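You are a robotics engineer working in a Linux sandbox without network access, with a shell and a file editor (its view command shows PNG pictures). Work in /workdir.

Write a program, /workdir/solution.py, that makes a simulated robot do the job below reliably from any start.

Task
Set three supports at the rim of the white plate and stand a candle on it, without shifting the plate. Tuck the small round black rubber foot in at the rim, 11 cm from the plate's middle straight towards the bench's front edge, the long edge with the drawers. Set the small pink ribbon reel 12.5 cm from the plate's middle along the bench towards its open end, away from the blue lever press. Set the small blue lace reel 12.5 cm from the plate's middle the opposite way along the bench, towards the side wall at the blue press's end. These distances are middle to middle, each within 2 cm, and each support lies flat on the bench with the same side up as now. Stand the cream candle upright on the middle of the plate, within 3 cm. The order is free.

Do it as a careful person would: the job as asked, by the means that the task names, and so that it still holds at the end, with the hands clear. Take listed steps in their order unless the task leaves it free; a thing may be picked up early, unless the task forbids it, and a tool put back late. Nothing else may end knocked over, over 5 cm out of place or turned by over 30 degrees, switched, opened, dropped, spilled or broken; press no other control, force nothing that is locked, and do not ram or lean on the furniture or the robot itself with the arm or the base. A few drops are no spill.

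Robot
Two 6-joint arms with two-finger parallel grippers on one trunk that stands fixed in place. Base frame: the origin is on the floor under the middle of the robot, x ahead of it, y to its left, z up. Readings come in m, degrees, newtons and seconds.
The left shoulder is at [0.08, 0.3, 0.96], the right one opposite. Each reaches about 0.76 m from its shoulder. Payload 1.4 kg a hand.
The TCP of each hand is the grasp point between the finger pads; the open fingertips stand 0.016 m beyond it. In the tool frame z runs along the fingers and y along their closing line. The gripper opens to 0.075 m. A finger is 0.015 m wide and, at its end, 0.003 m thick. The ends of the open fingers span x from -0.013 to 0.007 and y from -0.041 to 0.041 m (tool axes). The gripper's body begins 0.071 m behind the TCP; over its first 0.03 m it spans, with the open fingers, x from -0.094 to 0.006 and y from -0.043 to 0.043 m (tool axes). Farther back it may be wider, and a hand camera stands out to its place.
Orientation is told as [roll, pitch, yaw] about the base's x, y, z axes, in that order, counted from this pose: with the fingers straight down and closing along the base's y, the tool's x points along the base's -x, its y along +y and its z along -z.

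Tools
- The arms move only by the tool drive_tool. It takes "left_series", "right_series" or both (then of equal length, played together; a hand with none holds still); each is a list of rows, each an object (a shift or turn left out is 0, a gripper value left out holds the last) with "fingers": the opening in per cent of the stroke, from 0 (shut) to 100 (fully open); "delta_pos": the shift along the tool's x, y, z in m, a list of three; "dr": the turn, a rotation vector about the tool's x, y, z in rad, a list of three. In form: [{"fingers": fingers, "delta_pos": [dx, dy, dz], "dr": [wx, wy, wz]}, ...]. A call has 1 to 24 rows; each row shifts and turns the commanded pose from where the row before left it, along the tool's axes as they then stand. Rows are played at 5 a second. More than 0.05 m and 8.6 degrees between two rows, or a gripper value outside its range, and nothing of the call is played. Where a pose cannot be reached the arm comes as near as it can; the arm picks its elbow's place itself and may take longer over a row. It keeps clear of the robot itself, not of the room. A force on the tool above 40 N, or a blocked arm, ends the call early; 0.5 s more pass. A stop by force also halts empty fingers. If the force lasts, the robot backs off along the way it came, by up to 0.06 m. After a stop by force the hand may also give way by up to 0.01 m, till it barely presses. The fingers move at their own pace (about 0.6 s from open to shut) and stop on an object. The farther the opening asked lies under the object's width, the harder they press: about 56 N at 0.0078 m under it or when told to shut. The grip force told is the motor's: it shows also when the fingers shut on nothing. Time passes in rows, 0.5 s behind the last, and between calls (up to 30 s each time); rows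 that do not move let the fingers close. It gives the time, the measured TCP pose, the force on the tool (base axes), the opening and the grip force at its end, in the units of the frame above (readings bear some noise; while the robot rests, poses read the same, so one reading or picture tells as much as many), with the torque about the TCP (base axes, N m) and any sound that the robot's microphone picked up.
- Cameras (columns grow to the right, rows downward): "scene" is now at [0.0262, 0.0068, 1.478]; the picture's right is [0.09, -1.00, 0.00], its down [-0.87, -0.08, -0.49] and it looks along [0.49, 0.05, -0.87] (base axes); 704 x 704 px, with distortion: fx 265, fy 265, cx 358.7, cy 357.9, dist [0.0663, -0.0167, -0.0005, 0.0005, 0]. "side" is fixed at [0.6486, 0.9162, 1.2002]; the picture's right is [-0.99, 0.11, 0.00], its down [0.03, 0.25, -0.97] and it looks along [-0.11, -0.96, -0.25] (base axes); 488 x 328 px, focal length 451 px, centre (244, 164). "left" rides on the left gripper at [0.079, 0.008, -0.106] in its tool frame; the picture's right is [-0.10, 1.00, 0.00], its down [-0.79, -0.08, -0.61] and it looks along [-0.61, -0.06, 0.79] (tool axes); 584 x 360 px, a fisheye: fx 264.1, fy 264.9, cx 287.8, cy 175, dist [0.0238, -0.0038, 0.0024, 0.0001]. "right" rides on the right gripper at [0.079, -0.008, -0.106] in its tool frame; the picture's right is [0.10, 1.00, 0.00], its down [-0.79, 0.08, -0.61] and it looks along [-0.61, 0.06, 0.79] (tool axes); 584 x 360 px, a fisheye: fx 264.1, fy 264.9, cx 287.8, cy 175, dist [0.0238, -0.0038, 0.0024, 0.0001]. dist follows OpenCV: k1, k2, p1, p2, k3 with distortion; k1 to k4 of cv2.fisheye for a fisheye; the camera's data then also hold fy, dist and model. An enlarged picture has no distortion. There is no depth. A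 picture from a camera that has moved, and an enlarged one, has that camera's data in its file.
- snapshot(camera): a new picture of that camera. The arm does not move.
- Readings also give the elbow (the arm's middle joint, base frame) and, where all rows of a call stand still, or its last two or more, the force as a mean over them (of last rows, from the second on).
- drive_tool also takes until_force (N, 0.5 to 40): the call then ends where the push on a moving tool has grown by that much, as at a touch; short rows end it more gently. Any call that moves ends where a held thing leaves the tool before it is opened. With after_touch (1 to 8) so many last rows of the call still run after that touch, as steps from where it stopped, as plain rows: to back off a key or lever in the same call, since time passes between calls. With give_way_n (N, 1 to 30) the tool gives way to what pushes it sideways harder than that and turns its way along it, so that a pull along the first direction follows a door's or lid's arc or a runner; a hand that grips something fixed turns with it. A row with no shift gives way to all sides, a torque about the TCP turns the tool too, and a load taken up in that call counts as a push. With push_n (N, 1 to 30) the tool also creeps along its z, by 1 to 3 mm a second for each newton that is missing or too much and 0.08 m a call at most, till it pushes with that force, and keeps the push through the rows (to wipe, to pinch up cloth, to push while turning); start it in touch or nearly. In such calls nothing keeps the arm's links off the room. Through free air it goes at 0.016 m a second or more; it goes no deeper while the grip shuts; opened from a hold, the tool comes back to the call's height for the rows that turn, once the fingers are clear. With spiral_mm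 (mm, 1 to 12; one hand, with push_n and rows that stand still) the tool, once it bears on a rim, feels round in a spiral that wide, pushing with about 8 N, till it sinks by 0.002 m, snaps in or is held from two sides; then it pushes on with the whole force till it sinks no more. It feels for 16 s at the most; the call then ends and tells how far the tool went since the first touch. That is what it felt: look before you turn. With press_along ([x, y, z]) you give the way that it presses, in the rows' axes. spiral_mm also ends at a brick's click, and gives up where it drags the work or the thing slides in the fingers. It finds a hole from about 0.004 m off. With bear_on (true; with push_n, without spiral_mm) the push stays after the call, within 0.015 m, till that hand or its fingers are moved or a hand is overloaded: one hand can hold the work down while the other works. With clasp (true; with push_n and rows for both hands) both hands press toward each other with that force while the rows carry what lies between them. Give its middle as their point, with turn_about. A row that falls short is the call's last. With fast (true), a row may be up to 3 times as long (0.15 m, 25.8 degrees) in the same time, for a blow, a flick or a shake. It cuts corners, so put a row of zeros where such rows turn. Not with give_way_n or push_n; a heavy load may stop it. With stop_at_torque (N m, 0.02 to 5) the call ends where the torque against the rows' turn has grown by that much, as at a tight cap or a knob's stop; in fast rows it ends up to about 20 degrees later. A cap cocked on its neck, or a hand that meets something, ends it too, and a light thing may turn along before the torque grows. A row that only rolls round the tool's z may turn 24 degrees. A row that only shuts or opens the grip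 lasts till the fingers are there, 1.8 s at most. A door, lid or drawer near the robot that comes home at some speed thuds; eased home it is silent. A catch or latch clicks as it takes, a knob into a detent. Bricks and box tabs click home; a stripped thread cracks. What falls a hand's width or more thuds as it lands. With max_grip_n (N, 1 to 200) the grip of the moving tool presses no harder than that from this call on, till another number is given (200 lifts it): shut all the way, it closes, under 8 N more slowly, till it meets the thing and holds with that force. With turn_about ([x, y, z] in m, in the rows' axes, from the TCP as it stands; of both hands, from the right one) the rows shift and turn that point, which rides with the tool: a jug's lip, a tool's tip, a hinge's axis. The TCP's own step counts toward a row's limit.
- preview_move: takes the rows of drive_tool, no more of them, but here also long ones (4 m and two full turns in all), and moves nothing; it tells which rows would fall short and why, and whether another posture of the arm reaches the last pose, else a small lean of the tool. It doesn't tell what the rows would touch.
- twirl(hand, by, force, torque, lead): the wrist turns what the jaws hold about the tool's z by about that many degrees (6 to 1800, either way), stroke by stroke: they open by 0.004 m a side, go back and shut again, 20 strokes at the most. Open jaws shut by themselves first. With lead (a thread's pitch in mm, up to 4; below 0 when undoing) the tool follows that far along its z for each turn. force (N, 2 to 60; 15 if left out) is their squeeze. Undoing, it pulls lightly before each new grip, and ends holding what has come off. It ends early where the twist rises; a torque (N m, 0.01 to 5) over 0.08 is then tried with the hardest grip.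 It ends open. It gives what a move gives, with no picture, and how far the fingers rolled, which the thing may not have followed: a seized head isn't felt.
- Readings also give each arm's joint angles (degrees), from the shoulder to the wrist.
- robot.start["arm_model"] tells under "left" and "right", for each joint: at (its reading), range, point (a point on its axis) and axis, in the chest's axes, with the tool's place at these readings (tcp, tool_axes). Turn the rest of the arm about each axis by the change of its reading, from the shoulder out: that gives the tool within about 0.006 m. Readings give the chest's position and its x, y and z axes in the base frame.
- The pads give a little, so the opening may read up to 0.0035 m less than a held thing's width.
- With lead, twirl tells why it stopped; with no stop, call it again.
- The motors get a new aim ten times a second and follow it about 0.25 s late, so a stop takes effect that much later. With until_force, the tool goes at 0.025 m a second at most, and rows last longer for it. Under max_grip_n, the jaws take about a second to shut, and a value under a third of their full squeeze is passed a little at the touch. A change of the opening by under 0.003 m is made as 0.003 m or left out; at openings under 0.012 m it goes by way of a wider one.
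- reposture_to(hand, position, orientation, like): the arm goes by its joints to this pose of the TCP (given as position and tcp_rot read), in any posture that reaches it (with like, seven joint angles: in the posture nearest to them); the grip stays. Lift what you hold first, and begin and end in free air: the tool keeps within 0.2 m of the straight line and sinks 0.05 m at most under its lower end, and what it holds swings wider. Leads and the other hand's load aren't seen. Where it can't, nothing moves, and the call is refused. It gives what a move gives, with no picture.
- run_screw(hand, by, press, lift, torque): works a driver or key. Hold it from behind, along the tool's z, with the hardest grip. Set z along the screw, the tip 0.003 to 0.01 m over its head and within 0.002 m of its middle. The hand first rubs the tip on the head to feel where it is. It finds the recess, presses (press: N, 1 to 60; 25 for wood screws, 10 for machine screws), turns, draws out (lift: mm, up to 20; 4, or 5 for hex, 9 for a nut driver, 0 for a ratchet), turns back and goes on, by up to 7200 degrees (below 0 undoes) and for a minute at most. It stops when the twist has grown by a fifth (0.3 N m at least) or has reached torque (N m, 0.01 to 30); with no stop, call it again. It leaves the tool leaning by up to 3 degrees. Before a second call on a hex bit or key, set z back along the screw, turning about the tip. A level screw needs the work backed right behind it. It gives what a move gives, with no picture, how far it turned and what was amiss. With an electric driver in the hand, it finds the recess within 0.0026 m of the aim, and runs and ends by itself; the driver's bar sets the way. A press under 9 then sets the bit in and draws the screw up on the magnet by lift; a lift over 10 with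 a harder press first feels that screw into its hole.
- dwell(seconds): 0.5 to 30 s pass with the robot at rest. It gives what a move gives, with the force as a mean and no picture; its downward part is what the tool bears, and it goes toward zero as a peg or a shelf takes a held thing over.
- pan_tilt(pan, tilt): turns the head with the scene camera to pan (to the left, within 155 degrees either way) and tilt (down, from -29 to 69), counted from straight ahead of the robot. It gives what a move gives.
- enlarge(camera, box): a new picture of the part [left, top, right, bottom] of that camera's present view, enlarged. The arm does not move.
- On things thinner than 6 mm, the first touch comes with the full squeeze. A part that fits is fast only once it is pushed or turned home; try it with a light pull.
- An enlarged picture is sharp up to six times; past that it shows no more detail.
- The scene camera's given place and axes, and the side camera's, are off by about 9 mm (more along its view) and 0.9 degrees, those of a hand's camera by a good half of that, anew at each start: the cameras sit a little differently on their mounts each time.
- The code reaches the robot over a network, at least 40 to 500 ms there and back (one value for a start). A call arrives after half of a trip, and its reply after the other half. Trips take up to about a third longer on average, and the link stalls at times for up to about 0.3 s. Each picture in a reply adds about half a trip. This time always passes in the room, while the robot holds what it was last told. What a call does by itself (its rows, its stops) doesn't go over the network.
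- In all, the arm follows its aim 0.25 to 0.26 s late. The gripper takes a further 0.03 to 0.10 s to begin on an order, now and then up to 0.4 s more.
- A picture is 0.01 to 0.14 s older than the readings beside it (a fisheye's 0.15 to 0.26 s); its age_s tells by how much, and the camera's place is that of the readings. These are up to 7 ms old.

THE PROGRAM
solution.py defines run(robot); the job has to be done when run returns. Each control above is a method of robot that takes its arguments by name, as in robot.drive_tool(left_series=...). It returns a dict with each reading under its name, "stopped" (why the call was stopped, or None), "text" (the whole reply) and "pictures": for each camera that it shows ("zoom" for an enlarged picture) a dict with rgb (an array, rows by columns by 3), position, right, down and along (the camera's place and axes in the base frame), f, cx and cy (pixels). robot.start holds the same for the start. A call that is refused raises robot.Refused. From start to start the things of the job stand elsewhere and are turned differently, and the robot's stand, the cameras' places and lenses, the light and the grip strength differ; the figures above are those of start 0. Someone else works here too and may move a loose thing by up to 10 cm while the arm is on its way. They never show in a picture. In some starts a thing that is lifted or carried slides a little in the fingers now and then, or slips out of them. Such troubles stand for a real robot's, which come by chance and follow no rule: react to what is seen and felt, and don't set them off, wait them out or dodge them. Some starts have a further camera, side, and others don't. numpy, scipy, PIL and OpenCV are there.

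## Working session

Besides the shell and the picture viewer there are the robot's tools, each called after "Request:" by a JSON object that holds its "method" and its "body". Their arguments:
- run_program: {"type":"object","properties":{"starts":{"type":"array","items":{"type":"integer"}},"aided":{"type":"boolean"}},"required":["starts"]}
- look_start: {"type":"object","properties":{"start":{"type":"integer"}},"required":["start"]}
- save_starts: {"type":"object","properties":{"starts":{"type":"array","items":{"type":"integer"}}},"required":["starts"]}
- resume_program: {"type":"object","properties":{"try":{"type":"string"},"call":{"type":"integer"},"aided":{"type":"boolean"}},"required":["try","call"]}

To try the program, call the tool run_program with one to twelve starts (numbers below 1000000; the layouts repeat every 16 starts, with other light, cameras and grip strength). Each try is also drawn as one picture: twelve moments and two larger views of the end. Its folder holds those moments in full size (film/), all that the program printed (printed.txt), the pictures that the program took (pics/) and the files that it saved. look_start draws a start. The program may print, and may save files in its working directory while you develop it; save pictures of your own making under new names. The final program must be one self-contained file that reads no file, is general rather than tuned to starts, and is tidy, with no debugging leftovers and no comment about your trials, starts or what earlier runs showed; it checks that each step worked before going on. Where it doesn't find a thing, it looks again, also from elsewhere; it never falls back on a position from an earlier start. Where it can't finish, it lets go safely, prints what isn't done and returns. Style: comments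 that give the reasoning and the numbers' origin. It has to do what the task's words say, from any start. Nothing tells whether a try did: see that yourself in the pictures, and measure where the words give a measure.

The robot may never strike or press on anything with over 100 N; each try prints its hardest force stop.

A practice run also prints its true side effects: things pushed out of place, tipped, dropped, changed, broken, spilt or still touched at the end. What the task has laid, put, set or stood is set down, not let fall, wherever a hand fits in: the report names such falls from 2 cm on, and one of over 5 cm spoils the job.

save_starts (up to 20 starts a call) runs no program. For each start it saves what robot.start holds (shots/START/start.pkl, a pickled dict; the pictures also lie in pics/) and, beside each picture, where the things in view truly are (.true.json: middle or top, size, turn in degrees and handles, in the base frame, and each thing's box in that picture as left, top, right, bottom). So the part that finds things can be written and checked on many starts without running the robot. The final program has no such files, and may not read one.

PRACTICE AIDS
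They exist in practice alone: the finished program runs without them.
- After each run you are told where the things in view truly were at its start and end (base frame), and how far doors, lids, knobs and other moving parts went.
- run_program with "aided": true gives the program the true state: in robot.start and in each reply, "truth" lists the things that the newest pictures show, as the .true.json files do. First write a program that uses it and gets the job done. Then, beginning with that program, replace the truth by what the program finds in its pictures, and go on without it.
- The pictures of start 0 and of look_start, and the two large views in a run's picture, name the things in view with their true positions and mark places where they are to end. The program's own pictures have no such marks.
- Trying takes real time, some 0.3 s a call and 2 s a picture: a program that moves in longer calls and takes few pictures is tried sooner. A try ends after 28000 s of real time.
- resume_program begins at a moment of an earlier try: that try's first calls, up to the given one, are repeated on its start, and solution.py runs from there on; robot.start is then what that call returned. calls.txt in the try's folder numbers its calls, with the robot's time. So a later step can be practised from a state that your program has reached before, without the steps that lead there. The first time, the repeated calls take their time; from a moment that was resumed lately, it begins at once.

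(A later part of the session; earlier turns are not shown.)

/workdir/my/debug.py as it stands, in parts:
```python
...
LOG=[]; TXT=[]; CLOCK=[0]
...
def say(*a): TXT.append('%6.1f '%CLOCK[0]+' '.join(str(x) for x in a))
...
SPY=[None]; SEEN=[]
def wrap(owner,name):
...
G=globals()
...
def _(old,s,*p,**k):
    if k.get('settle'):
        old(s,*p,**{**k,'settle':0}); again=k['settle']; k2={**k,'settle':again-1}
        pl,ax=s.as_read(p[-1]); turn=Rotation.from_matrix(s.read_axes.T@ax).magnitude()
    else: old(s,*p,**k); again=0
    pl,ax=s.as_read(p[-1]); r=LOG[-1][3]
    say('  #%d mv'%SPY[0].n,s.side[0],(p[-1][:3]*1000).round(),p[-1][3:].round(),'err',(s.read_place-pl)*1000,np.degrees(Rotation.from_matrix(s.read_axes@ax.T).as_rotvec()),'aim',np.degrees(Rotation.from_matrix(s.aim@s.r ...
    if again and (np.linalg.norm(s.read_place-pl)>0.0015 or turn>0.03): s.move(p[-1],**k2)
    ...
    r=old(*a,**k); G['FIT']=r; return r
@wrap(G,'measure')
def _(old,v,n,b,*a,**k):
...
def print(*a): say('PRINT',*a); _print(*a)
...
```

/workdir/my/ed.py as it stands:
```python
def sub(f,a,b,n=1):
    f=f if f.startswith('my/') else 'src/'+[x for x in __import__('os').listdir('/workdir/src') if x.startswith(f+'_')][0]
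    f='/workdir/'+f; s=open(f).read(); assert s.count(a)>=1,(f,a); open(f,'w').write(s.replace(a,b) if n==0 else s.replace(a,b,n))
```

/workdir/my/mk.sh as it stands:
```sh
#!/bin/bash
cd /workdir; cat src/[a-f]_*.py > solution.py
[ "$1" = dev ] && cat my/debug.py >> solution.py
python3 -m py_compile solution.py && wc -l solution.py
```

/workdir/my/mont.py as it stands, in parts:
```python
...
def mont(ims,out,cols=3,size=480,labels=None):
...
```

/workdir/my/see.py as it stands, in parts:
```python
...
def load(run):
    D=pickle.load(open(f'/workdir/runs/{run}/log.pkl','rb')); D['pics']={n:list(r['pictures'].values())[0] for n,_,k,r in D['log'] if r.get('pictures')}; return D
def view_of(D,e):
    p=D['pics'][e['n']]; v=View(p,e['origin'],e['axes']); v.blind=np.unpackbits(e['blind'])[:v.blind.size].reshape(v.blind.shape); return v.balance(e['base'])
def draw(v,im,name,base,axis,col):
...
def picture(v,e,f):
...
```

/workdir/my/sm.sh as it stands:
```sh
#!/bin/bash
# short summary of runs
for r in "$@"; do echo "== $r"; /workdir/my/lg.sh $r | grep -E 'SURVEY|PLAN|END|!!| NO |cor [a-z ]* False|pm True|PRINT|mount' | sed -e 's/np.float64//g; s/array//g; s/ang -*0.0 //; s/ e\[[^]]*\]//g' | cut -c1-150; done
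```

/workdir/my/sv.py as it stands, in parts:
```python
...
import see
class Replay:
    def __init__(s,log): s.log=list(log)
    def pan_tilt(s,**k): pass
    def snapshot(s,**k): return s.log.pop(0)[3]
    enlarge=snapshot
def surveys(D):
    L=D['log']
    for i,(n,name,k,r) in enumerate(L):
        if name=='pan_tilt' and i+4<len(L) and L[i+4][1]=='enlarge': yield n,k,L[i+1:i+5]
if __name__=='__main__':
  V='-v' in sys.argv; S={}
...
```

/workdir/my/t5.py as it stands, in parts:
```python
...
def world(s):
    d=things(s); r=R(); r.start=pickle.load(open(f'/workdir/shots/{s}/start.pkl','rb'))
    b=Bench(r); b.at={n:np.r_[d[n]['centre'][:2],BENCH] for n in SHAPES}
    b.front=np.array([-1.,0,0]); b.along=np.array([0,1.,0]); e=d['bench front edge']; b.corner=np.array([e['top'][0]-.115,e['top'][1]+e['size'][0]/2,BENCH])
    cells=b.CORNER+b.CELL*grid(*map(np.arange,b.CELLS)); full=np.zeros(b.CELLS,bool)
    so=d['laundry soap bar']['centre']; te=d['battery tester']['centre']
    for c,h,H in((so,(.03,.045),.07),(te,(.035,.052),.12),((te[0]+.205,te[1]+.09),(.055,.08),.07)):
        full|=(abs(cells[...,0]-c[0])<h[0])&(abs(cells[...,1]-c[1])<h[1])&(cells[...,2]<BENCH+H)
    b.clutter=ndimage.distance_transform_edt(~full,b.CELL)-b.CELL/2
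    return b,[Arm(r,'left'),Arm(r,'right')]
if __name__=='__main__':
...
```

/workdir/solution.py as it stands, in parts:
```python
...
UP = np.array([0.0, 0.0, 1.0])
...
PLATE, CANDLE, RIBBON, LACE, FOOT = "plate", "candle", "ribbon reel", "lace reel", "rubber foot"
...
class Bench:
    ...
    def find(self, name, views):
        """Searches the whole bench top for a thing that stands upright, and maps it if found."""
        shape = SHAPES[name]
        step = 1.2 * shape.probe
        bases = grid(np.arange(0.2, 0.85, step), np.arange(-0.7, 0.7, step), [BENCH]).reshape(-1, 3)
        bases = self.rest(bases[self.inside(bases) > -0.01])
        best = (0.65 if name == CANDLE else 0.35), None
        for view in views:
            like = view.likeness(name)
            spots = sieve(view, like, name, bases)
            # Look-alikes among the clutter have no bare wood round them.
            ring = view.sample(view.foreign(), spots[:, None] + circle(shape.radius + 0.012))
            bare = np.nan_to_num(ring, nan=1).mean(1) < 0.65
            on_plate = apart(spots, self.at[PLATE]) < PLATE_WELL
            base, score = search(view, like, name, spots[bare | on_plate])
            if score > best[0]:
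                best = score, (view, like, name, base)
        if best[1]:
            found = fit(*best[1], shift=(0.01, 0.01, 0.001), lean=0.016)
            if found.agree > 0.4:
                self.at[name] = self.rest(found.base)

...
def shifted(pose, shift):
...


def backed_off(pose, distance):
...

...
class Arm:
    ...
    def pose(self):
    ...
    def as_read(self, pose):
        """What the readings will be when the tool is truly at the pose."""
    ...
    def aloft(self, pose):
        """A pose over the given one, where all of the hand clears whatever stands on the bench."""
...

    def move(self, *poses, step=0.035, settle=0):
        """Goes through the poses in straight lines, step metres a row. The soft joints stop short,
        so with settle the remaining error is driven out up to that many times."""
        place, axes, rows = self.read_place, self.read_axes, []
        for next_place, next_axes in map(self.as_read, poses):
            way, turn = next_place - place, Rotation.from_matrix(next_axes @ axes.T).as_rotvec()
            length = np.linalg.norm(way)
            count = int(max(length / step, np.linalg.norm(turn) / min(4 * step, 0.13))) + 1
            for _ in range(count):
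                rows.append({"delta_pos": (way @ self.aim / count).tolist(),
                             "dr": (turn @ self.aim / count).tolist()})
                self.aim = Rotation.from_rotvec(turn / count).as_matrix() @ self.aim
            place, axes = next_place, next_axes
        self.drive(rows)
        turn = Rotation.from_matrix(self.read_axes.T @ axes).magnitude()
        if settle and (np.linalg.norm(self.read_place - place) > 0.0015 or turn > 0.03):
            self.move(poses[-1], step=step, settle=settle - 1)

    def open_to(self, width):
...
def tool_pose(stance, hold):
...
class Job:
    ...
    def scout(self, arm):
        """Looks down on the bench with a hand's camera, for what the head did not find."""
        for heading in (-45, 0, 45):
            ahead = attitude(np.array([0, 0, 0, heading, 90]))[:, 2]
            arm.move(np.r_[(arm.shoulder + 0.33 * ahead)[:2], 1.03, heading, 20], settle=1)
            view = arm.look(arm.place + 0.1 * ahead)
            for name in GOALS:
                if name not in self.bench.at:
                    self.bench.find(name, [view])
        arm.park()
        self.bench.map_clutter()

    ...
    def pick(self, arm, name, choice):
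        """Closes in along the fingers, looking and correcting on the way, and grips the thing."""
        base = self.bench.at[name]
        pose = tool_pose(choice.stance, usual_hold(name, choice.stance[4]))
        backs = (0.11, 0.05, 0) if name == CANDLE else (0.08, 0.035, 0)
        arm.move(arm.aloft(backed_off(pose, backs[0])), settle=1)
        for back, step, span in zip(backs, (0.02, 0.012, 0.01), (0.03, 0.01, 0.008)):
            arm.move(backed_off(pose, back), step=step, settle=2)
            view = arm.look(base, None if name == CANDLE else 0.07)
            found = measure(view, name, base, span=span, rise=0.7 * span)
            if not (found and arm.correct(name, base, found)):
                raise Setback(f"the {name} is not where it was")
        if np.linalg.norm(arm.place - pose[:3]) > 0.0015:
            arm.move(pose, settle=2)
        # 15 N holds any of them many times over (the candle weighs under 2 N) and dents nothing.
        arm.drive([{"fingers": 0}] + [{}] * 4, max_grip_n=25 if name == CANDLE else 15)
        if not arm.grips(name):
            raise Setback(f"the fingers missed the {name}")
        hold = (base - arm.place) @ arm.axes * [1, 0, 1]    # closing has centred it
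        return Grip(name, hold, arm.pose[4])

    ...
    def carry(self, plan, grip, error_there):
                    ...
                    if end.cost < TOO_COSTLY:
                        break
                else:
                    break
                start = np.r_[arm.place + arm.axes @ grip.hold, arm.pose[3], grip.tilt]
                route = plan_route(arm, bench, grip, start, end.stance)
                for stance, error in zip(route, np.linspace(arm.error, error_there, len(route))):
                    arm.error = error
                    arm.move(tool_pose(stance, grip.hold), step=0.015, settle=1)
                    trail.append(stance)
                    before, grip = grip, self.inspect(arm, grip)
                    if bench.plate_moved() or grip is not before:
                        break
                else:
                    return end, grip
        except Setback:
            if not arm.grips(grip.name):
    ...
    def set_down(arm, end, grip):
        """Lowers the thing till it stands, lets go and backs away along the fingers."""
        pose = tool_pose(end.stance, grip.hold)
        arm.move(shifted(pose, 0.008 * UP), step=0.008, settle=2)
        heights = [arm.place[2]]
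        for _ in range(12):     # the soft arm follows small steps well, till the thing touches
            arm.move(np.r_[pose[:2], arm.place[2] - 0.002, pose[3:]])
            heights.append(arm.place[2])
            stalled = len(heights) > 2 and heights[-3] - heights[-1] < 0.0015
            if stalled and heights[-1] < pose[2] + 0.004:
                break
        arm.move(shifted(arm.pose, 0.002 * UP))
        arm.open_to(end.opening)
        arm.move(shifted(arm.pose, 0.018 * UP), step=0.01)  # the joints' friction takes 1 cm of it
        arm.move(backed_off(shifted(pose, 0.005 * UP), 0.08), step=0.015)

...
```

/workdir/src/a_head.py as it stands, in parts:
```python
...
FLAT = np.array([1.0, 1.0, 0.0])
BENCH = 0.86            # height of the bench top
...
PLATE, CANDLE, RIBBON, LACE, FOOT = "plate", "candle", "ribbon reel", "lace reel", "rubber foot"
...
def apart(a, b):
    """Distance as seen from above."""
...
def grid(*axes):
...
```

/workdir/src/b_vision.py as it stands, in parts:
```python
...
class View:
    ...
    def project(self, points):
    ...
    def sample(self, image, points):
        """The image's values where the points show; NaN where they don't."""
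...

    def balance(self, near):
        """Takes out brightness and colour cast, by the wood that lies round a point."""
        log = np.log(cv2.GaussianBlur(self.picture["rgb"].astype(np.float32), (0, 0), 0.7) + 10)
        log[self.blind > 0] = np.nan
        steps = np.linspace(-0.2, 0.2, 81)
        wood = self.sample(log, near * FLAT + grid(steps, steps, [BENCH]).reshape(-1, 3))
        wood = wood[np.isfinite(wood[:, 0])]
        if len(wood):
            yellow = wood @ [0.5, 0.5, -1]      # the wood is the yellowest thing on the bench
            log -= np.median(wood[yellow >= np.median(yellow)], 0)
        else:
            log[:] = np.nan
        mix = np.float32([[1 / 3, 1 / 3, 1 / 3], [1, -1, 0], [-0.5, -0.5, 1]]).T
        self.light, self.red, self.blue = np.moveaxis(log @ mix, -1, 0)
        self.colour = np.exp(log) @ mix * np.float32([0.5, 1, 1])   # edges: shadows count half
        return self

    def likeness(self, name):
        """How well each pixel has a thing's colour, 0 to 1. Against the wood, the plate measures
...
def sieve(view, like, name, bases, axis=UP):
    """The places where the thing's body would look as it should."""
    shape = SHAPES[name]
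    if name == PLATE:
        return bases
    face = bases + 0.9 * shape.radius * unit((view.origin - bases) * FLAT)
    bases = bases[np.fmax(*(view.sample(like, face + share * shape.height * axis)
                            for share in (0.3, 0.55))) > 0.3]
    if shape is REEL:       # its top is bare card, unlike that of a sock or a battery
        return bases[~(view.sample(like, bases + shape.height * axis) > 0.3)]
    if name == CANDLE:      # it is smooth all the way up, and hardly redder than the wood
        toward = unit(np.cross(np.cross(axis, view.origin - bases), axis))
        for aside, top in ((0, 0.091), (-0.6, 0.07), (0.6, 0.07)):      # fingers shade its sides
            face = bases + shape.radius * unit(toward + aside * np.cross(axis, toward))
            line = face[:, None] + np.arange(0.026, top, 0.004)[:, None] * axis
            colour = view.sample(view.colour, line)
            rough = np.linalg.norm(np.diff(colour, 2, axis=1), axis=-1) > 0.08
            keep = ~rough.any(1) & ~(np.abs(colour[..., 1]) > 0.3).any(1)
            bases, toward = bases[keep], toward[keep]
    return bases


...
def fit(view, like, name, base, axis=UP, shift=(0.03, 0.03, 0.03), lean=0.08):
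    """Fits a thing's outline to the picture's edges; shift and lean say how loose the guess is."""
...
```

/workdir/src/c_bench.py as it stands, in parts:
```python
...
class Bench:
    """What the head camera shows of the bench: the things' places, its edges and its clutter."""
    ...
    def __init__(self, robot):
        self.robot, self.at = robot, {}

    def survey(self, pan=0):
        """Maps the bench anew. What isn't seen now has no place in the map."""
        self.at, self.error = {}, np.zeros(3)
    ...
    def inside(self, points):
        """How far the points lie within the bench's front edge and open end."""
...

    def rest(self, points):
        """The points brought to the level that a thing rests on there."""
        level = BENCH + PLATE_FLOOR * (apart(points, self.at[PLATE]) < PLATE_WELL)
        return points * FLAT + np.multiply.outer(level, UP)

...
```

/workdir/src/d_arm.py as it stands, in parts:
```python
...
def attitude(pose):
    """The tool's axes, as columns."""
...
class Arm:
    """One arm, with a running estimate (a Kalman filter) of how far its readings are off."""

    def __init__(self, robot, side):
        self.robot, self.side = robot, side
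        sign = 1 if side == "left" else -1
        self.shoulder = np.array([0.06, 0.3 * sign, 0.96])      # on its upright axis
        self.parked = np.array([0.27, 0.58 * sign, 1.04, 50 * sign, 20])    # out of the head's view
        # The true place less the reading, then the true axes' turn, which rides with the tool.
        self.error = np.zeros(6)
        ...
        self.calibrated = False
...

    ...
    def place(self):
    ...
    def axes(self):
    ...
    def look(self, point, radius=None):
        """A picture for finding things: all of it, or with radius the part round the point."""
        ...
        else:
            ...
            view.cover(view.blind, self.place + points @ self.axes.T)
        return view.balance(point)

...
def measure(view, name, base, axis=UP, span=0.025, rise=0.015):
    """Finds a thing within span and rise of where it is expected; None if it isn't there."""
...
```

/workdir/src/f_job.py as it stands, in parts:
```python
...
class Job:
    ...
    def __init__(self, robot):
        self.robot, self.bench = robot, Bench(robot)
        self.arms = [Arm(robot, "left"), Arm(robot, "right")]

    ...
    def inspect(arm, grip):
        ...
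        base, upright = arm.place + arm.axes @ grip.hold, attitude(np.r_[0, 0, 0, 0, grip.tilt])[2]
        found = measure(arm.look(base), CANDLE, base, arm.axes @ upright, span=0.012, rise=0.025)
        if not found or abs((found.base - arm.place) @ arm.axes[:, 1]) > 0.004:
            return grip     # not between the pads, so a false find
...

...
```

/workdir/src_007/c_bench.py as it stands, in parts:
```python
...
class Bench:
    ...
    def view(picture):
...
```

```bash
cd /workdir && PYTHONPATH=my python3 - <<'EOF'
from ed import sub
sub('b','''    def balance(self, near):
        """Takes out brightness and colour cast, by the wood that lies round a point."""''','''    def balance(self, top):
        """Takes out brightness and colour cast, by the wood at some points of the bench top."""''')
sub('b','''        steps = np.linspace(-0.2, 0.2, 81)
        wood = self.sample(log, near * FLAT + grid(steps, steps, [BENCH]).reshape(-1, 3))
''','''        wood = self.sample(log, top)
''')
sub('b','''        for aside, top in ((0, 0.091), (-0.6, 0.07), (0.6, 0.07)):      # fingers shade its sides''','''        for aside, top in ((0, 0.087), (-0.6, 0.07), (0.6, 0.07)):      # fingers shade its sides''')
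sub('b','''            colour = view.sample(view.colour, line)
            rough = np.linalg.norm(np.diff(colour, 2, axis=1), axis=-1) > 0.08
            keep = ~rough.any(1) & ~(np.abs(colour[..., 1]) > 0.3).any(1)
''','''            rough = np.linalg.norm(np.diff(view.sample(view.colour, line), 2, axis=1), axis=-1) > 0.1
            keep = ~rough.any(1) & ~(view.sample(view.red, line) > 0.2).any(1)
''')
sub('c','''        self.robot, self.at = robot, {}
''','''        self.robot, self.at = robot, {}
        self.front, self.along = np.array([-1.0, 0, 0]), np.array([0, 1.0, 0])
        self.corner = np.array([0.3, 0.6, BENCH])       # roughly, till the edges are found
''')
sub('c','return view.balance(point)','return view.balance(self.top(point))')
sub('c','''    def rest(self''','''    def top(self, near):
        """Points of the bench top round a place."""
        steps = np.linspace(-0.2, 0.2, 81)
        points = near * FLAT + grid(steps, steps, [BENCH]).reshape(-1, 3)
        return points[self.inside(points) >= min(0.02, self.inside(points).max())]

    def rest(self''')
sub('d','''    def __init__(self, robot, side):
        self.robot, self.side = robot, side''','''    def __init__(self, robot, bench, side):
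        self.robot, self.bench, self.side = robot, bench, side''')
sub('d','return view.balance(point)','return view.balance(self.bench.top(point))')
sub('f','[Arm(robot, "left"), Arm(robot, "right")]','[Arm(robot, self.bench, side) for side in ("left", "right")]')
sub('f','''        found = measure(arm.look(base), CANDLE, base, arm.axes @ upright, span=0.012, rise=0.025)
''','''        view, axis = arm.look(base), arm.axes @ upright
        found = fit(view, view.likeness(CANDLE), CANDLE, base, axis)
        if found.agree < 0.9:       # only then search, since the hand's shadow can mimic its top
            found = measure(view, CANDLE, base, axis, span=0.012, rise=0.025)
''')
sub('my/t5.py',"[Arm(r,'left'),Arm(r,'right')]","[Arm(r,b,'left'),Arm(r,b,'right')]")
sub('my/see.py',"return v.balance(e['base'])","return v.balance(bench_of(D).top(e['base']))")
sub('my/see.py',"def view_of(D,e):","""class Replay:
    def __init__(s,log): s.log=list(log)
    def pan_tilt(s,**k): pass
    def snapshot(s,**k): return s.log.pop(0)[3]
    enlarge=snapshot
def bench_of(D):
    if 'bench' not in D:
        i=[e[1] for e in D['log']].index('pan_tilt'); D['bench']=Bench(Replay(D['log'][i+1:i+5])); D['bench'].survey()
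    return D['bench']
def view_of(D,e):""")
sub('my/debug.py',"@wrap(G,'measure')","""@wrap(Job,'inspect')
def _(old,s,arm,g):
    G['FIT']=None; G['LOOK']=None; r=old(arm,g); f=G['FIT']
    if f:
        v=LOOK; b=arm.place+arm.axes@g.hold; ax=arm.axes@attitude(np.r_[0,0,0,0,g.tilt])[2]
        say('  #%d insp seen %.2f agree %.2f'%(SPY[0].n,f.seen,f.agree),'d',(f.base-b)*1000,np.degrees(np.cross(ax,f.axis))@arm.axes,'SLID' if r is not g else '')
        SEEN.append(dict(n=SPY[0].n,name='candle',base=b,args=(ax,),kw=dict(span=.012,rise=.025),origin=v.origin,axes=v.axes,blind=np.packbits(v.blind),ok=True,fit=tuple(f),held=True))
    return r
@wrap(Arm,'look')
def _(old,*a,**k):
    G['LOOK']=old(*a,**k); return G['LOOK']
@wrap(G,'measure')""")
sub('my/sm.sh','PRINT|','PRINT|SLID|')
EOF
cat > my/t9.py <<'EOF'
# all logged candle sightings again, with the present code
import sys; sys.path.insert(0,'/workdir/my')
from see import *
name=sys.argv[1]
for run in sys.argv[2:]:
    D=load(run); out=[]
    for e in D['seen']:
        if not e['name'].startswith(name): continue
        v=view_of(D,e); tag=''
        if e['args'] and name=='cand':
            f=fit(v,v.likeness(CANDLE),CANDLE,e['base'],*e['args']); tag='h'
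            if f.agree<.9: f=measure(v,e['name'],e['base'],*e['args'],**e['kw']); tag='H'
        else: f=measure(v,e['name'],e['base'],*e['args'],**e['kw'])
        out.append(f"{e['n']}{tag}:"+('NONE' if not f else '%.0f/%.0f'%(np.linalg.norm(f.base-e['base'])*1000,np.linalg.norm(f.base-e['fit'][0])*1000 if e['fit'] else -1)+('' if f.agree>.9 else '(%.2f)'%f.agree)))
    print(run,*out)
EOF
python3 my/t9.py cand 007_start1 008_start3 009_start2 009_start12 009_start14 009_start15;  python3 my/sv.py -v 009_start14:6 009_start2:5,149 007_start1:5,73| sed 's/, .ribbon.*//'
```

```text
007_start1 37:15/0 41:2/0 45:1/0 51h:1/0 54h:1/0 57h:1/0 59h:1/0 62h:0/0
008_start3 58:9/0 61:1/0 64:1/0 68h:1/0 72h:1/0 76h:1/0 80h:1/0 84h:1/0 88h:2/0 91h:2/0
009_start2 49:5/-1 68:3/0 72:1/0 76:1/0 94:6/0 98:2/1 101:1/0 105h:2/0 109h:1/0 113h:2/0 117h:2/0 120h:1/0 123h:1/0 127h:2/1
009_start12 49:6/0 52:3/0 54:2/0 59h:1/0 63h:2/0 66h:2/0 69h:3/1 73h:1/0 77h:1/-1 81h:1/-1
009_start14 49:11/17 68:12/-1 87:11/-1 106:12/-1 124:10/20 142:11/35 161:12/-1 180:11/-1 199:11/-1
009_start15 49:8/0 52:2/0 54:1/0 75:9/0 79:0/0 81:4/0 87h:1/0 91h:2/0 95h:2/0 98h:2/0 102h:0/15 106h:1/1 110H:15/0 114h:2/0
009_start2 5 0 [-298.  530.] cand e[4.7 4.7] 1.00 ribb e[4.6 3.4] 0.85 lace e[ 2.  -1.7] 0.75 rubb e[-0.3  0.5] 1.00
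    {'plate': [(12298, 0.96), 'a1.00'], 'candle': [(1364, 0.53), (317, 1.0), (21, 0.36), 'a0.99']
009_start2 149 -12 [-298.  526.] cand e[ 1.5 -0.4] 1.00 ribb e[4.5 3.7] 0.86 lace e[ 1.3 -1.5] 0.75 rubb e[-1.2  0.9] 1.00
    {'plate': [(12298, 0.81), 'a0.94'], 'candle': [(933, 1.0), (18, 0.37), (27, 0.37), 'a0.99']
007_start1 5 0 [-298.  482.] cand e[3.3 1.6] 1.00 ribb e[4.5 3.4] 0.75 lace e[ 0.8 -0.5] 0.79 rubb e[ 0.3 -0.1] 1.00
    {'plate': [(12298, 0.81), 'a1.00'], 'candle': [(1679, 0.86), (287, 1.0), (9, 0.42), 'a0.99']
007_start1 73 0 [-298.  482.] cand e[ 0.8 -0.5] 1.00 ribb e[4.5 3.4] 0.73 lace e[ 0.9 -0.5] 0.79 rubb e[ 0.3 -0.1] 1.00
    {'plate': [(12298, 0.82), 'a0.94'], 'candle': [(935, 1.0), (5, 0.51), (7, 0.43), 'a1.00']
```

```bash
cd /workdir && cat > my/t10.py <<'EOF'
# best false finds in the surveys (true thing excluded)
import sys; sys.path.insert(0,'/workdir/my')
from sv import *
import see
s0=see.search; ims=[];lab=[]
for run in sys.argv[1:]:
    D=load(run); S=list(surveys(D))
    for n,k,log in (S[0],S[-1]):
        b=Bench(Replay(log)); b.survey(); true=dict(b.at); best={}
        def s1(v,l,nm,bs,*a):
            if nm==PLATE: return s0(v,l,nm,bs,*a)
            r=s0(v,l,nm,bs[apart(bs,true[nm])>(.05 if nm==CANDLE else .025)],*a)
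            if r[1]>best.get(nm,(-2,))[0]: best[nm]=(r[1],r[0],v,l)
            return r
        see.search=s1; Bench(Replay(log)).survey(); see.search=s0; o=[]
        for nm,(s,p,v,l) in best.items():
            if p is None or s<.3: continue
            f=fit(v,l,nm,p,shift=(.01,.01,.001),lean=.016); o.append(f"{nm[:4]} {s:.2f} a{f.agree:.2f} s{f.seen:.2f}")
            if s>(.6 if nm==CANDLE else .35):
                im=v.picture['rgb'][:,:,::-1].copy(); draw(v,im,nm,f.base,f.axis,(0,0,255)); u=v.project(p+[0,0,.03]).astype(int); im=cv2.copyMakeBorder(im,*[120]*4,0)[u[1]:u[1]+240,u[0]:u[0]+240]; ims.append(im); lab.append(f'{run[4:]} {nm[:4]} {s:.2f}')
        print(run,n,*o,sep=' | ')
if ims: mont(ims[:12],'/workdir/my/m.png',6,240,lab)
EOF
python3 my/t10.py 007_start1 008_start3 009_start2 009_start12 009_start14 009_start15
```

```text
007_start1 | 5 | cand 0.55 a0.47 s1.00 | rubb 0.61 a0.62 s0.56
007_start1 | 281 | cand 0.78 a0.65 s1.00 | rubb 0.60 a0.69 s0.56
008_start3 | 5 | cand 0.54 a0.47 s1.00 | rubb 0.60 a0.52 s1.00
008_start3 | 252 | cand 0.76 a0.57 s1.00 | rubb 0.63 a0.58 s1.00
009_start2 | 5 | cand 0.53 a0.33 s1.00 | rubb 0.57 a0.54 s1.00
009_start2 | 299 | cand 0.74 a0.61 s1.00 | rubb 0.56 a0.63 s1.00
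009_start12 | 5 | cand 0.53 a0.47 s1.00 | rubb 0.57 a0.88 s1.00
009_start12 | 239 | cand 0.75 a0.58 s1.00 | rubb 0.55 a0.73 s1.00
009_start14 | 5 | cand 0.64 a0.86 s0.87 | rubb 0.60 a0.52 s1.00
009_start14 | 205 | cand 0.53 a0.39 s1.00 | rubb 0.59 a0.54 s1.00
009_start15 | 5 | cand 0.63 a0.82 s1.00 | rubb 0.62 a0.65 s0.65
009_start15 | 276 | cand 0.76 a0.65 s1.00 | rubb 0.57 a0.50 s1.00
```

View /workdir/my/m.png

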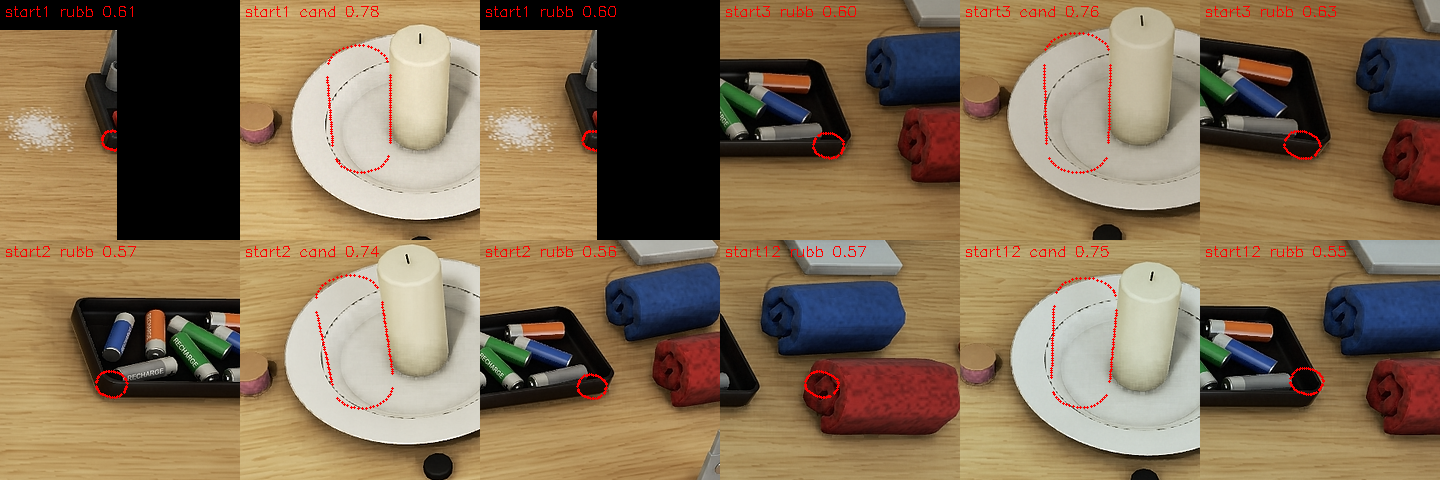

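```bash
cd /workdir && PYTHONPATH=my python3 - <<'EOF'
from ed import sub
import re
sub('c','''        best = (0.65 if name == CANDLE else 0.35), None
''','''        # Halfway between the thing's own score and that of a look-alike, such as the plate's
        # pattern for the candle or a tray's black corner for the foot.
        best = {CANDLE: 0.85, FOOT: 0.8}.get(name, 0.4), None
''')
sub('c','found.agree > 0.4:','found.agree > 0.6:')
sub('d','''    def move(self, *poses, step=0.035, settle=0):
        """Goes through the poses in straight lines, step metres a row. The soft joints stop short,
        so with settle the remaining error is driven out up to that many times."""''','''    def move(self, *poses, step=0.035):
        """Goes through the poses in straight lines, step metres a row."""''')
sub('d','''        turn = Rotation.from_matrix(self.read_axes.T @ axes).magnitude()
        if settle and (np.linalg.norm(self.read_place - place) > 0.0015 or turn > 0.03):
            self.move(poses[-1], step=step, settle=settle - 1)
''','''
    def settle(self, pose, within, step=0.035):
        """Goes to the pose, and on by what the soft joints stop short, three times at most."""
        for _ in range(3):
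            turn = Rotation.from_matrix(self.axes.T @ attitude(pose)).magnitude()
            if np.linalg.norm(self.place - pose[:3]) > within or turn > 0.03:
                self.move(pose, step=step)
''')
sub('f','''arm.move(np.r_[(arm.shoulder + 0.33 * ahead)[:2], 1.03, heading, 20], settle=1)''','''arm.move(np.r_[(arm.shoulder + 0.33 * ahead)[:2], 1.03, heading, 20])''')
sub('f','''        arm.move(arm.aloft(backed_off(pose, backs[0])), settle=1)
        for back, step, span in zip(backs, (0.02, 0.012, 0.01), (0.03, 0.01, 0.008)):
            arm.move(backed_off(pose, back), step=step, settle=2)
''','''        arm.settle(arm.aloft(backed_off(pose, backs[0])), within=0.008)
        for back, step, span in zip(backs, (0.02, 0.012, 0.01), (0.03, 0.01, 0.008)):
            arm.settle(backed_off(pose, back), within=0.0015 + 0.03 * back, step=step)
''')
sub('f','''        if np.linalg.norm(arm.place - pose[:3]) > 0.0015:
            arm.move(pose, settle=2)
''','''        arm.settle(pose, within=0.0015)
''')
sub('f','arm.move(tool_pose(stance, grip.hold), step=0.015, settle=1)','arm.settle(tool_pose(stance, grip.hold), within=0.004, step=0.015)')
sub('f','arm.move(shifted(pose, 0.008 * UP), step=0.008, settle=2)','arm.settle(shifted(pose, 0.008 * UP), within=0.002, step=0.008)')
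s=open('my/debug.py').read()
a=s.index("    if k.get('settle'):"); b=s.index("    pl,ax=s.as_read(p[-1]); r=LOG")
s=s[:a]+"    old(s,*p,**k)\n"+s[b:]
s=re.sub(r"    if again and .*\n","",s)
open('my/debug.py','w').write(s)
EOF
my/mk.sh dev; grep -n "settle" solution.py | head -20
```

```text
1186 solution.py
632:    def settle(self, pose, within, step=0.035):
935:        arm.settle(arm.aloft(backed_off(pose, backs[0])), within=0.008)
937:            arm.settle(backed_off(pose, back), within=0.0015 + 0.03 * back, step=step)
942:        arm.settle(pose, within=0.0015)
987:                    arm.settle(tool_pose(stance, grip.hold), within=0.004, step=0.015)
1007:        arm.settle(shifted(pose, 0.008 * UP), within=0.002, step=0.008)
```

Request:
{"method": "run_program", "body": {"starts": [14,0,4,5], "aided": true}}

```text
start 14: the program ran to its end; ended at 268 s after 240 calls; force stops 0; side effects: none; picture: runs/010_start14/film.png
truly, at the start (base frame, m): rubber foot middle [0.542, -0.352, 0.864], turned 88.0 degrees; bench front edge top [0.455, -0.332, 0.86], turned -90.0 degrees; ribbon reel middle [0.45, 0.26, 0.87], turned 111.0 degrees; bench top top [0.855, -0.332, 0.86], turned -90.0 degrees; lace reel middle [0.474, -0.325, 0.87], turned -117.0 degrees; candle middle [0.504, 0.433, 0.91], turned 147.0 degrees; plate middle [0.639, -0.007, 0.872], turned -90.0 degrees; laundry soap bar middle [0.41, -0.35, 0.877], turned -90.0 degrees; battery tester contact arm middle [0.468, -0.455, 0.956], turned to 95.0 degrees (shut 0.0, open 95.0); left bench drawer middle [0.522, 0.174, 0.721], slid to 0.0 (shut 0.0, open 0.328); battery tester test button middle [0.438, -0.51, 0.877], slid to -0.0 (shut 0.0, open 0.002); battery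 tester middle [0.453, -0.49, 0.902], turned -90.0 degrees; middle bench drawer middle [0.522, -0.332, 0.722], slid to 0.0 (shut 0.0, open 0.328); rechargeable battery middle [0.663, -0.406, 0.871], turned 17.0 degrees; rechargeable battery middle [0.676, -0.448, 0.871], turned -76.0 degrees; rechargeable battery middle [0.658, -0.49, 0.871], turned -174.0 degrees
truly, at the end (base frame, m): rubber foot middle [0.518, -0.008, 0.864], turned 120.0 degrees; bench front edge top [0.455, -0.332, 0.86], turned -90.0 degrees; ribbon reel middle [0.633, 0.124, 0.87], turned 87.0 degrees; bench top top [0.855, -0.332, 0.86], turned -90.0 degrees; lace reel middle [0.638, -0.14, 0.87], turned 5.0 degrees; candle middle [0.634, -0.006, 0.915], turned 106.0 degrees; plate middle [0.639, -0.007, 0.872], turned -90.0 degrees; battery tester contact arm middle [0.468, -0.455, 0.956], turned to 95.0 degrees (shut 0.0, open 95.0); battery tester test button middle [0.438, -0.51, 0.877], slid to -0.0 (shut 0.0, open 0.002); battery tester middle [0.453, -0.49, 0.902], turned -90.0 degrees; laundry soap bar middle [0.402, -0.353, 0.877], turned -84.0 degrees; checked tea towel middle [0.472, -0.852, 0.861], its own corners [[0.349, -0.726, 0.861], [0.345, -0.965, 0.861], [0.586, -0.972, 0.861], [0.591, -0.733, 0.861]], 100% lying open; rolled socks middle [0.636, -0.62, 0.883]; rechargeable battery middle [0.658, -0.49, 0.871], turned -174.0 degrees; press stud middle [0.64, -0.758, 0.866], turned -90.0 degrees; rechargeable battery middle [0.676, -0.448, 0.871], turned -76.0 degrees
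truly, parts that move: battery tester contact arm turns from 0 (shut) to 95 (open) degrees: 95 at the start, 95 to 95 on the way, 95 at the end; left bench drawer slides from 0 (shut) to 328 (open) mm: 0 at the start, 0 to 0 on the way, 0 at the end; battery tester test button slides from 0 (shut) to 2 (open) mm: -0 at the start, -0 to -0 on the way, -0 at the end; middle bench drawer slides from 0 (shut) to 328 (open) mm: 0 at the start, 0 to 0 on the way, 0 at the end; kitchen scale tare button slides from 0 (shut) to 2 (open) mm: -0 at the start, -0 to -0 on the way, -0 at the end; wind-up lantern power switch slides from 0 (shut) to 12 (open) mm: -0 at the start, -0 to -0 on the way, -0 at the end; clothes peg jaw turns from 0 (shut) to 17 (open) degrees: -0 at the start, -0 to -0 on the way, -0 at the end

start 0: the program ran to its end; ended at 287 s after 233 calls; force stops 0; side effects: none; picture: runs/010_start0/film.png
truly, at the start (base frame, m): rubber foot middle [0.575, -0.382, 0.864], turned 122.0 degrees; bench front edge top [0.505, -0.282, 0.86], turned -90.0 degrees; ribbon reel middle [0.468, 0.344, 0.87], turned 111.0 degrees; bench top top [0.905, -0.282, 0.86], turned -90.0 degrees; lace reel middle [0.479, -0.097, 0.87], turned 155.0 degrees; candle middle [0.564, 0.415, 0.91], turned 48.0 degrees; plate middle [0.651, 0.044, 0.872], turned -90.0 degrees; battery tester test button middle [0.488, -0.519, 0.877], slid to -0.0 (shut 0.0, open 0.002); battery tester middle [0.503, -0.499, 0.902], turned -90.0 degrees; battery tester contact arm middle [0.518, -0.464, 0.956], turned to 95.0 degrees (shut 0.0, open 95.0); laundry soap bar middle [0.46, -0.359, 0.877], turned -90.0 degrees; left bench drawer middle [0.572, 0.224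, 0.721], slid to 0.0 (shut 0.0, open 0.328); checked tea towel middle [0.522, -0.802, 0.861], its own corners [[0.399, -0.676, 0.861], [0.395, -0.915, 0.861], [0.636, -0.922, 0.861], [0.641, -0.683, 0.861]], 100% lying open; rolled socks middle [0.686, -0.57, 0.883]; middle bench drawer middle [0.572, -0.282, 0.722], slid to 0.0 (shut 0.0, open 0.328); rechargeable battery middle [0.708, -0.44, 0.871], turned -174.0 degrees
truly, at the end (base frame, m): rubber foot middle [0.528, 0.046, 0.864], turned 161.0 degrees; bench front edge top [0.505, -0.282, 0.86], turned -90.0 degrees; ribbon reel middle [0.642, 0.174, 0.87], turned 44.0 degrees; bench top top [0.905, -0.282, 0.86], turned -90.0 degrees; lace reel middle [0.644, -0.09, 0.87], turned 145.0 degrees; candle middle [0.651, 0.044, 0.915], turned 12.0 degrees; plate middle [0.651, 0.044, 0.872], turned -90.0 degrees; battery tester test button middle [0.488, -0.519, 0.877], slid to -0.0 (shut 0.0, open 0.002); battery tester contact arm middle [0.518, -0.464, 0.956], turned to 95.0 degrees (shut 0.0, open 95.0); battery tester middle [0.503, -0.499, 0.902], turned -90.0 degrees; laundry soap bar middle [0.46, -0.359, 0.877], turned -90.0 degrees; checked tea towel middle [0.522, -0.802, 0.861], its own corners [[0.399, -0.676, 0.861], [0.395, -0.915, 0.861], [0.636, -0.922, 0.861], [0.641, -0.683, 0.861]], 100% lying open; curtain rings drawer middle [0.07, -0.984, 1.019], slid to 0.0 (shut 0.0, open 0.117); thimbles drawer middle [0.07, -0.984, 1.103], slid to 0.0 (shut 0.0, open 0.117); grey thread drawer middle [0.07, -0.984, 1.187], slid to 0.0 (shut 0.0, open 0.117)
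truly, parts that move: battery tester test button slides from 0 (shut) to 2 (open) mm: -0 at the start, -0 to -0 on the way, -0 at the end; battery tester contact arm turns from 0 (shut) to 95 (open) degrees: 95 at the start, 95 to 95 on the way, 95 at the end; left bench drawer slides from 0 (shut) to 328 (open) mm: 0 at the start, 0 to 0 on the way, 0 at the end; middle bench drawer slides from 0 (shut) to 328 (open) mm: 0 at the start, 0 to 0 on the way, 0 at the end; right bench drawer slides from 0 (shut) to 328 (open) mm: 0 at the start, 0 to 0 on the way, 0 at the end; thimbles drawer slides from 0 (shut) to 117 (open) mm: 0 at the start, 0 to 0 on the way, 0 at the end; grey thread drawer slides from 0 (shut) to 117 (open) mm: 0 at the start, 0 to 0 on the way, 0 at the end; kitchen scale tare button slides from 0 (shut) to 2 (open) mm: -0 at the start, -0 to -0 on the way, -0 at the end

start 4: the program ran to its end; ended at 279 s after 239 calls; force stops 0; side effects: none; picture: runs/010_start4/film.png
truly, at the start (base frame, m): rubber foot middle [0.481, -0.308, 0.864], turned 112.0 degrees; bench front edge top [0.405, -0.282, 0.86], turned -90.0 degrees; ribbon reel middle [0.524, 0.35, 0.87], turned 141.0 degrees; bench top top [0.805, -0.282, 0.86], turned -90.0 degrees; lace reel middle [0.337, -0.239, 0.87], turned -97.0 degrees; candle middle [0.512, 0.277, 0.91], turned -40.0 degrees; plate middle [0.549, -0.087, 0.872], turned -90.0 degrees; battery tester test button middle [0.388, -0.543, 0.877], slid to -0.0 (shut 0.0, open 0.002); battery tester middle [0.403, -0.523, 0.902], turned -90.0 degrees; battery tester contact arm middle [0.418, -0.488, 0.956], turned to 95.0 degrees (shut 0.0, open 95.0); laundry soap bar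 middle [0.357, -0.391, 0.877], turned -90.0 degrees; left bench drawer middle [0.472, 0.224, 0.721], slid to 0.0 (shut 0.0, open 0.328); rolled socks middle [0.586, -0.57, 0.883]; checked tea towel middle [0.422, -0.802, 0.861], its own corners [[0.299, -0.676, 0.861], [0.295, -0.915, 0.861], [0.536, -0.922, 0.861], [0.541, -0.683, 0.861]], 100% lying open; rechargeable battery middle [0.608, -0.44, 0.871], turned -174.0 degrees; right bench drawer middle [0.472, -0.789, 0.721], slid to 0.0 (shut 0.0, open 0.328)
truly, at the end (base frame, m): rubber foot middle [0.426, -0.087, 0.864], turned 111.0 degrees; bench front edge top [0.405, -0.282, 0.86], turned -90.0 degrees; ribbon reel middle [0.548, 0.042, 0.87], turned 77.0 degrees; bench top top [0.805, -0.282, 0.86], turned -90.0 degrees; lace reel middle [0.55, -0.216, 0.87], turned 12.0 degrees; candle middle [0.549, -0.087, 0.915], turned -82.0 degrees; plate middle [0.549, -0.087, 0.872], turned -90.0 degrees; battery tester contact arm middle [0.418, -0.488, 0.956], turned to 95.0 degrees (shut 0.0, open 95.0); battery tester test button middle [0.388, -0.543, 0.877], slid to -0.0 (shut 0.0, open 0.002); battery tester middle [0.403, -0.523, 0.902], turned -90.0 degrees; laundry soap bar middle [0.357, -0.391, 0.877], turned -90.0 degrees; checked tea towel middle [0.422, -0.802, 0.861], its own corners [[0.299, -0.676, 0.861], [0.295, -0.915, 0.861], [0.536, -0.922, 0.861], [0.541, -0.683, 0.861]], 100% lying open; rolled socks middle [0.586, -0.57, 0.883]; rechargeable battery middle [0.608, -0.44, 0.871], turned -174.0 degrees; stud tray middle [0.62, -0.74, 0.866], turned -90.0 degrees; right bench drawer middle [0.472, -0.789, 0.721], slid to 0.0 (shut 0.0, open 0.328)
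truly, parts that move: battery tester test button slides from 0 (shut) to 2 (open) mm: -0 at the start, -0 to -0 on the way, -0 at the end; battery tester contact arm turns from 0 (shut) to 95 (open) degrees: 95 at the start, 95 to 95 on the way, 95 at the end; left bench drawer slides from 0 (shut) to 328 (open) mm: 0 at the start, 0 to 0 on the way, 0 at the end; right bench drawer slides from 0 (shut) to 328 (open) mm: 0 at the start, 0 to 0 on the way, 0 at the end; middle bench drawer slides from 0 (shut) to 328 (open) mm: 0 at the start, 0 to 0 on the way, 0 at the end; kitchen scale tare button slides from 0 (shut) to 2 (open) mm: -0 at the start, -0 to -0 on the way, -0 at the end; clothes peg jaw turns from 0 (shut) to 17 (open) degrees: -0 at the start, -0 to -0 on the way, -0 at the end; wind-up lantern power switch slides from 0 (shut) to 12 (open) mm: -0 at the start, -0 to -0 on the way, -0 at the end
Setback: left arm: out of reach.

start 5: the program ran to its end; ended at 364 s after 250 calls; force stops 0; side effects: none; picture: runs/010_start5/film.png
truly, at the start (base frame, m): rubber foot middle [0.496, -0.344, 0.864], turned 171.0 degrees; bench front edge top [0.405, -0.382, 0.86], turned -90.0 degrees; ribbon reel middle [0.423, 0.363, 0.87], turned 116.0 degrees; bench top top [0.805, -0.382, 0.86], turned -90.0 degrees; lace reel middle [0.442, -0.255, 0.87], turned 144.0 degrees; candle middle [0.448, 0.219, 0.91], turned -68.0 degrees; plate middle [0.548, -0.012, 0.872], turned -90.0 degrees; laundry soap bar middle [0.36, -0.43, 0.877], turned -90.0 degrees; battery tester contact arm middle [0.418, -0.535, 0.956], turned to 95.0 degrees (shut 0.0, open 95.0); battery tester middle [0.403, -0.57, 0.902], turned -90.0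 degrees; middle bench drawer middle [0.472, -0.382, 0.722], slid to 0.0 (shut 0.0, open 0.328); left bench drawer middle [0.472, 0.124, 0.721], slid to 0.0 (shut 0.0, open 0.328); rechargeable battery middle [0.613, -0.456, 0.871], turned 17.0 degrees; rechargeable battery middle [0.608, -0.54, 0.871], turned -174.0 degrees; rechargeable battery middle [0.626, -0.498, 0.871], turned -76.0 degrees; battery tray middle [0.64, -0.5, 0.87], turned -90.0 degrees
truly, at the end (base frame, m): rubber foot middle [0.43, -0.01, 0.864], turned 178.0 degrees; bench front edge top [0.405, -0.382, 0.86], turned -90.0 degrees; ribbon reel middle [0.547, 0.121, 0.87], turned 28.0 degrees; bench top top [0.805, -0.382, 0.86], turned -90.0 degrees; lace reel middle [0.547, -0.142, 0.87], turned -150.0 degrees; candle middle [0.549, -0.012, 0.915], turned -97.0 degrees; plate middle [0.548, -0.012, 0.872], turned -90.0 degrees; battery tester contact arm middle [0.418, -0.535, 0.956], turned to 95.0 degrees (shut 0.0, open 95.0); battery tester test button middle [0.388, -0.59, 0.877], slid to -0.0 (shut 0.0, open 0.002); battery tester middle [0.403, -0.57, 0.902], turned -90.0 degrees; laundry soap bar middle [0.36, -0.43, 0.877], turned -90.0 degrees; rolled socks middle [0.586, -0.67, 0.883]; rechargeable battery middle [0.608, -0.54, 0.871], turned -174.0 degrees; rechargeable battery middle [0.613, -0.456, 0.871], turned 17.0 degrees; rechargeable battery middle [0.626, -0.498, 0.871], turned -76.0 degrees; rechargeable battery middle [0.642, -0.542, 0.871], turned 135.0 degrees
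truly, parts that move: battery tester contact arm turns from 0 (shut) to 95 (open) degrees: 95 at the start, 95 to 95 on the way, 95 at the end; middle bench drawer slides from 0 (shut) to 328 (open) mm: 0 at the start, 0 to 0 on the way, 0 at the end; left bench drawer slides from 0 (shut) to 328 (open) mm: 0 at the start, 0 to 0 on the way, 0 at the end; battery tester test button slides from 0 (shut) to 2 (open) mm: -0 at the start, -0 to -0 on the way, -0 at the end; wind-up lantern power switch slides from 0 (shut) to 12 (open) mm: -0 at the start, -0 to -0 on the way, -0 at the end; clothes peg jaw turns from 0 (shut) to 17 (open) degrees: -0 at the start, -0 to -0 on the way, -0 at the end; battery charger power switch slides from 0 (shut) to 12 (open) mm: 0 at the start, 0 to 0 on the way, 0 at the end
Setback: the left fingertips were not seen clearly.
```

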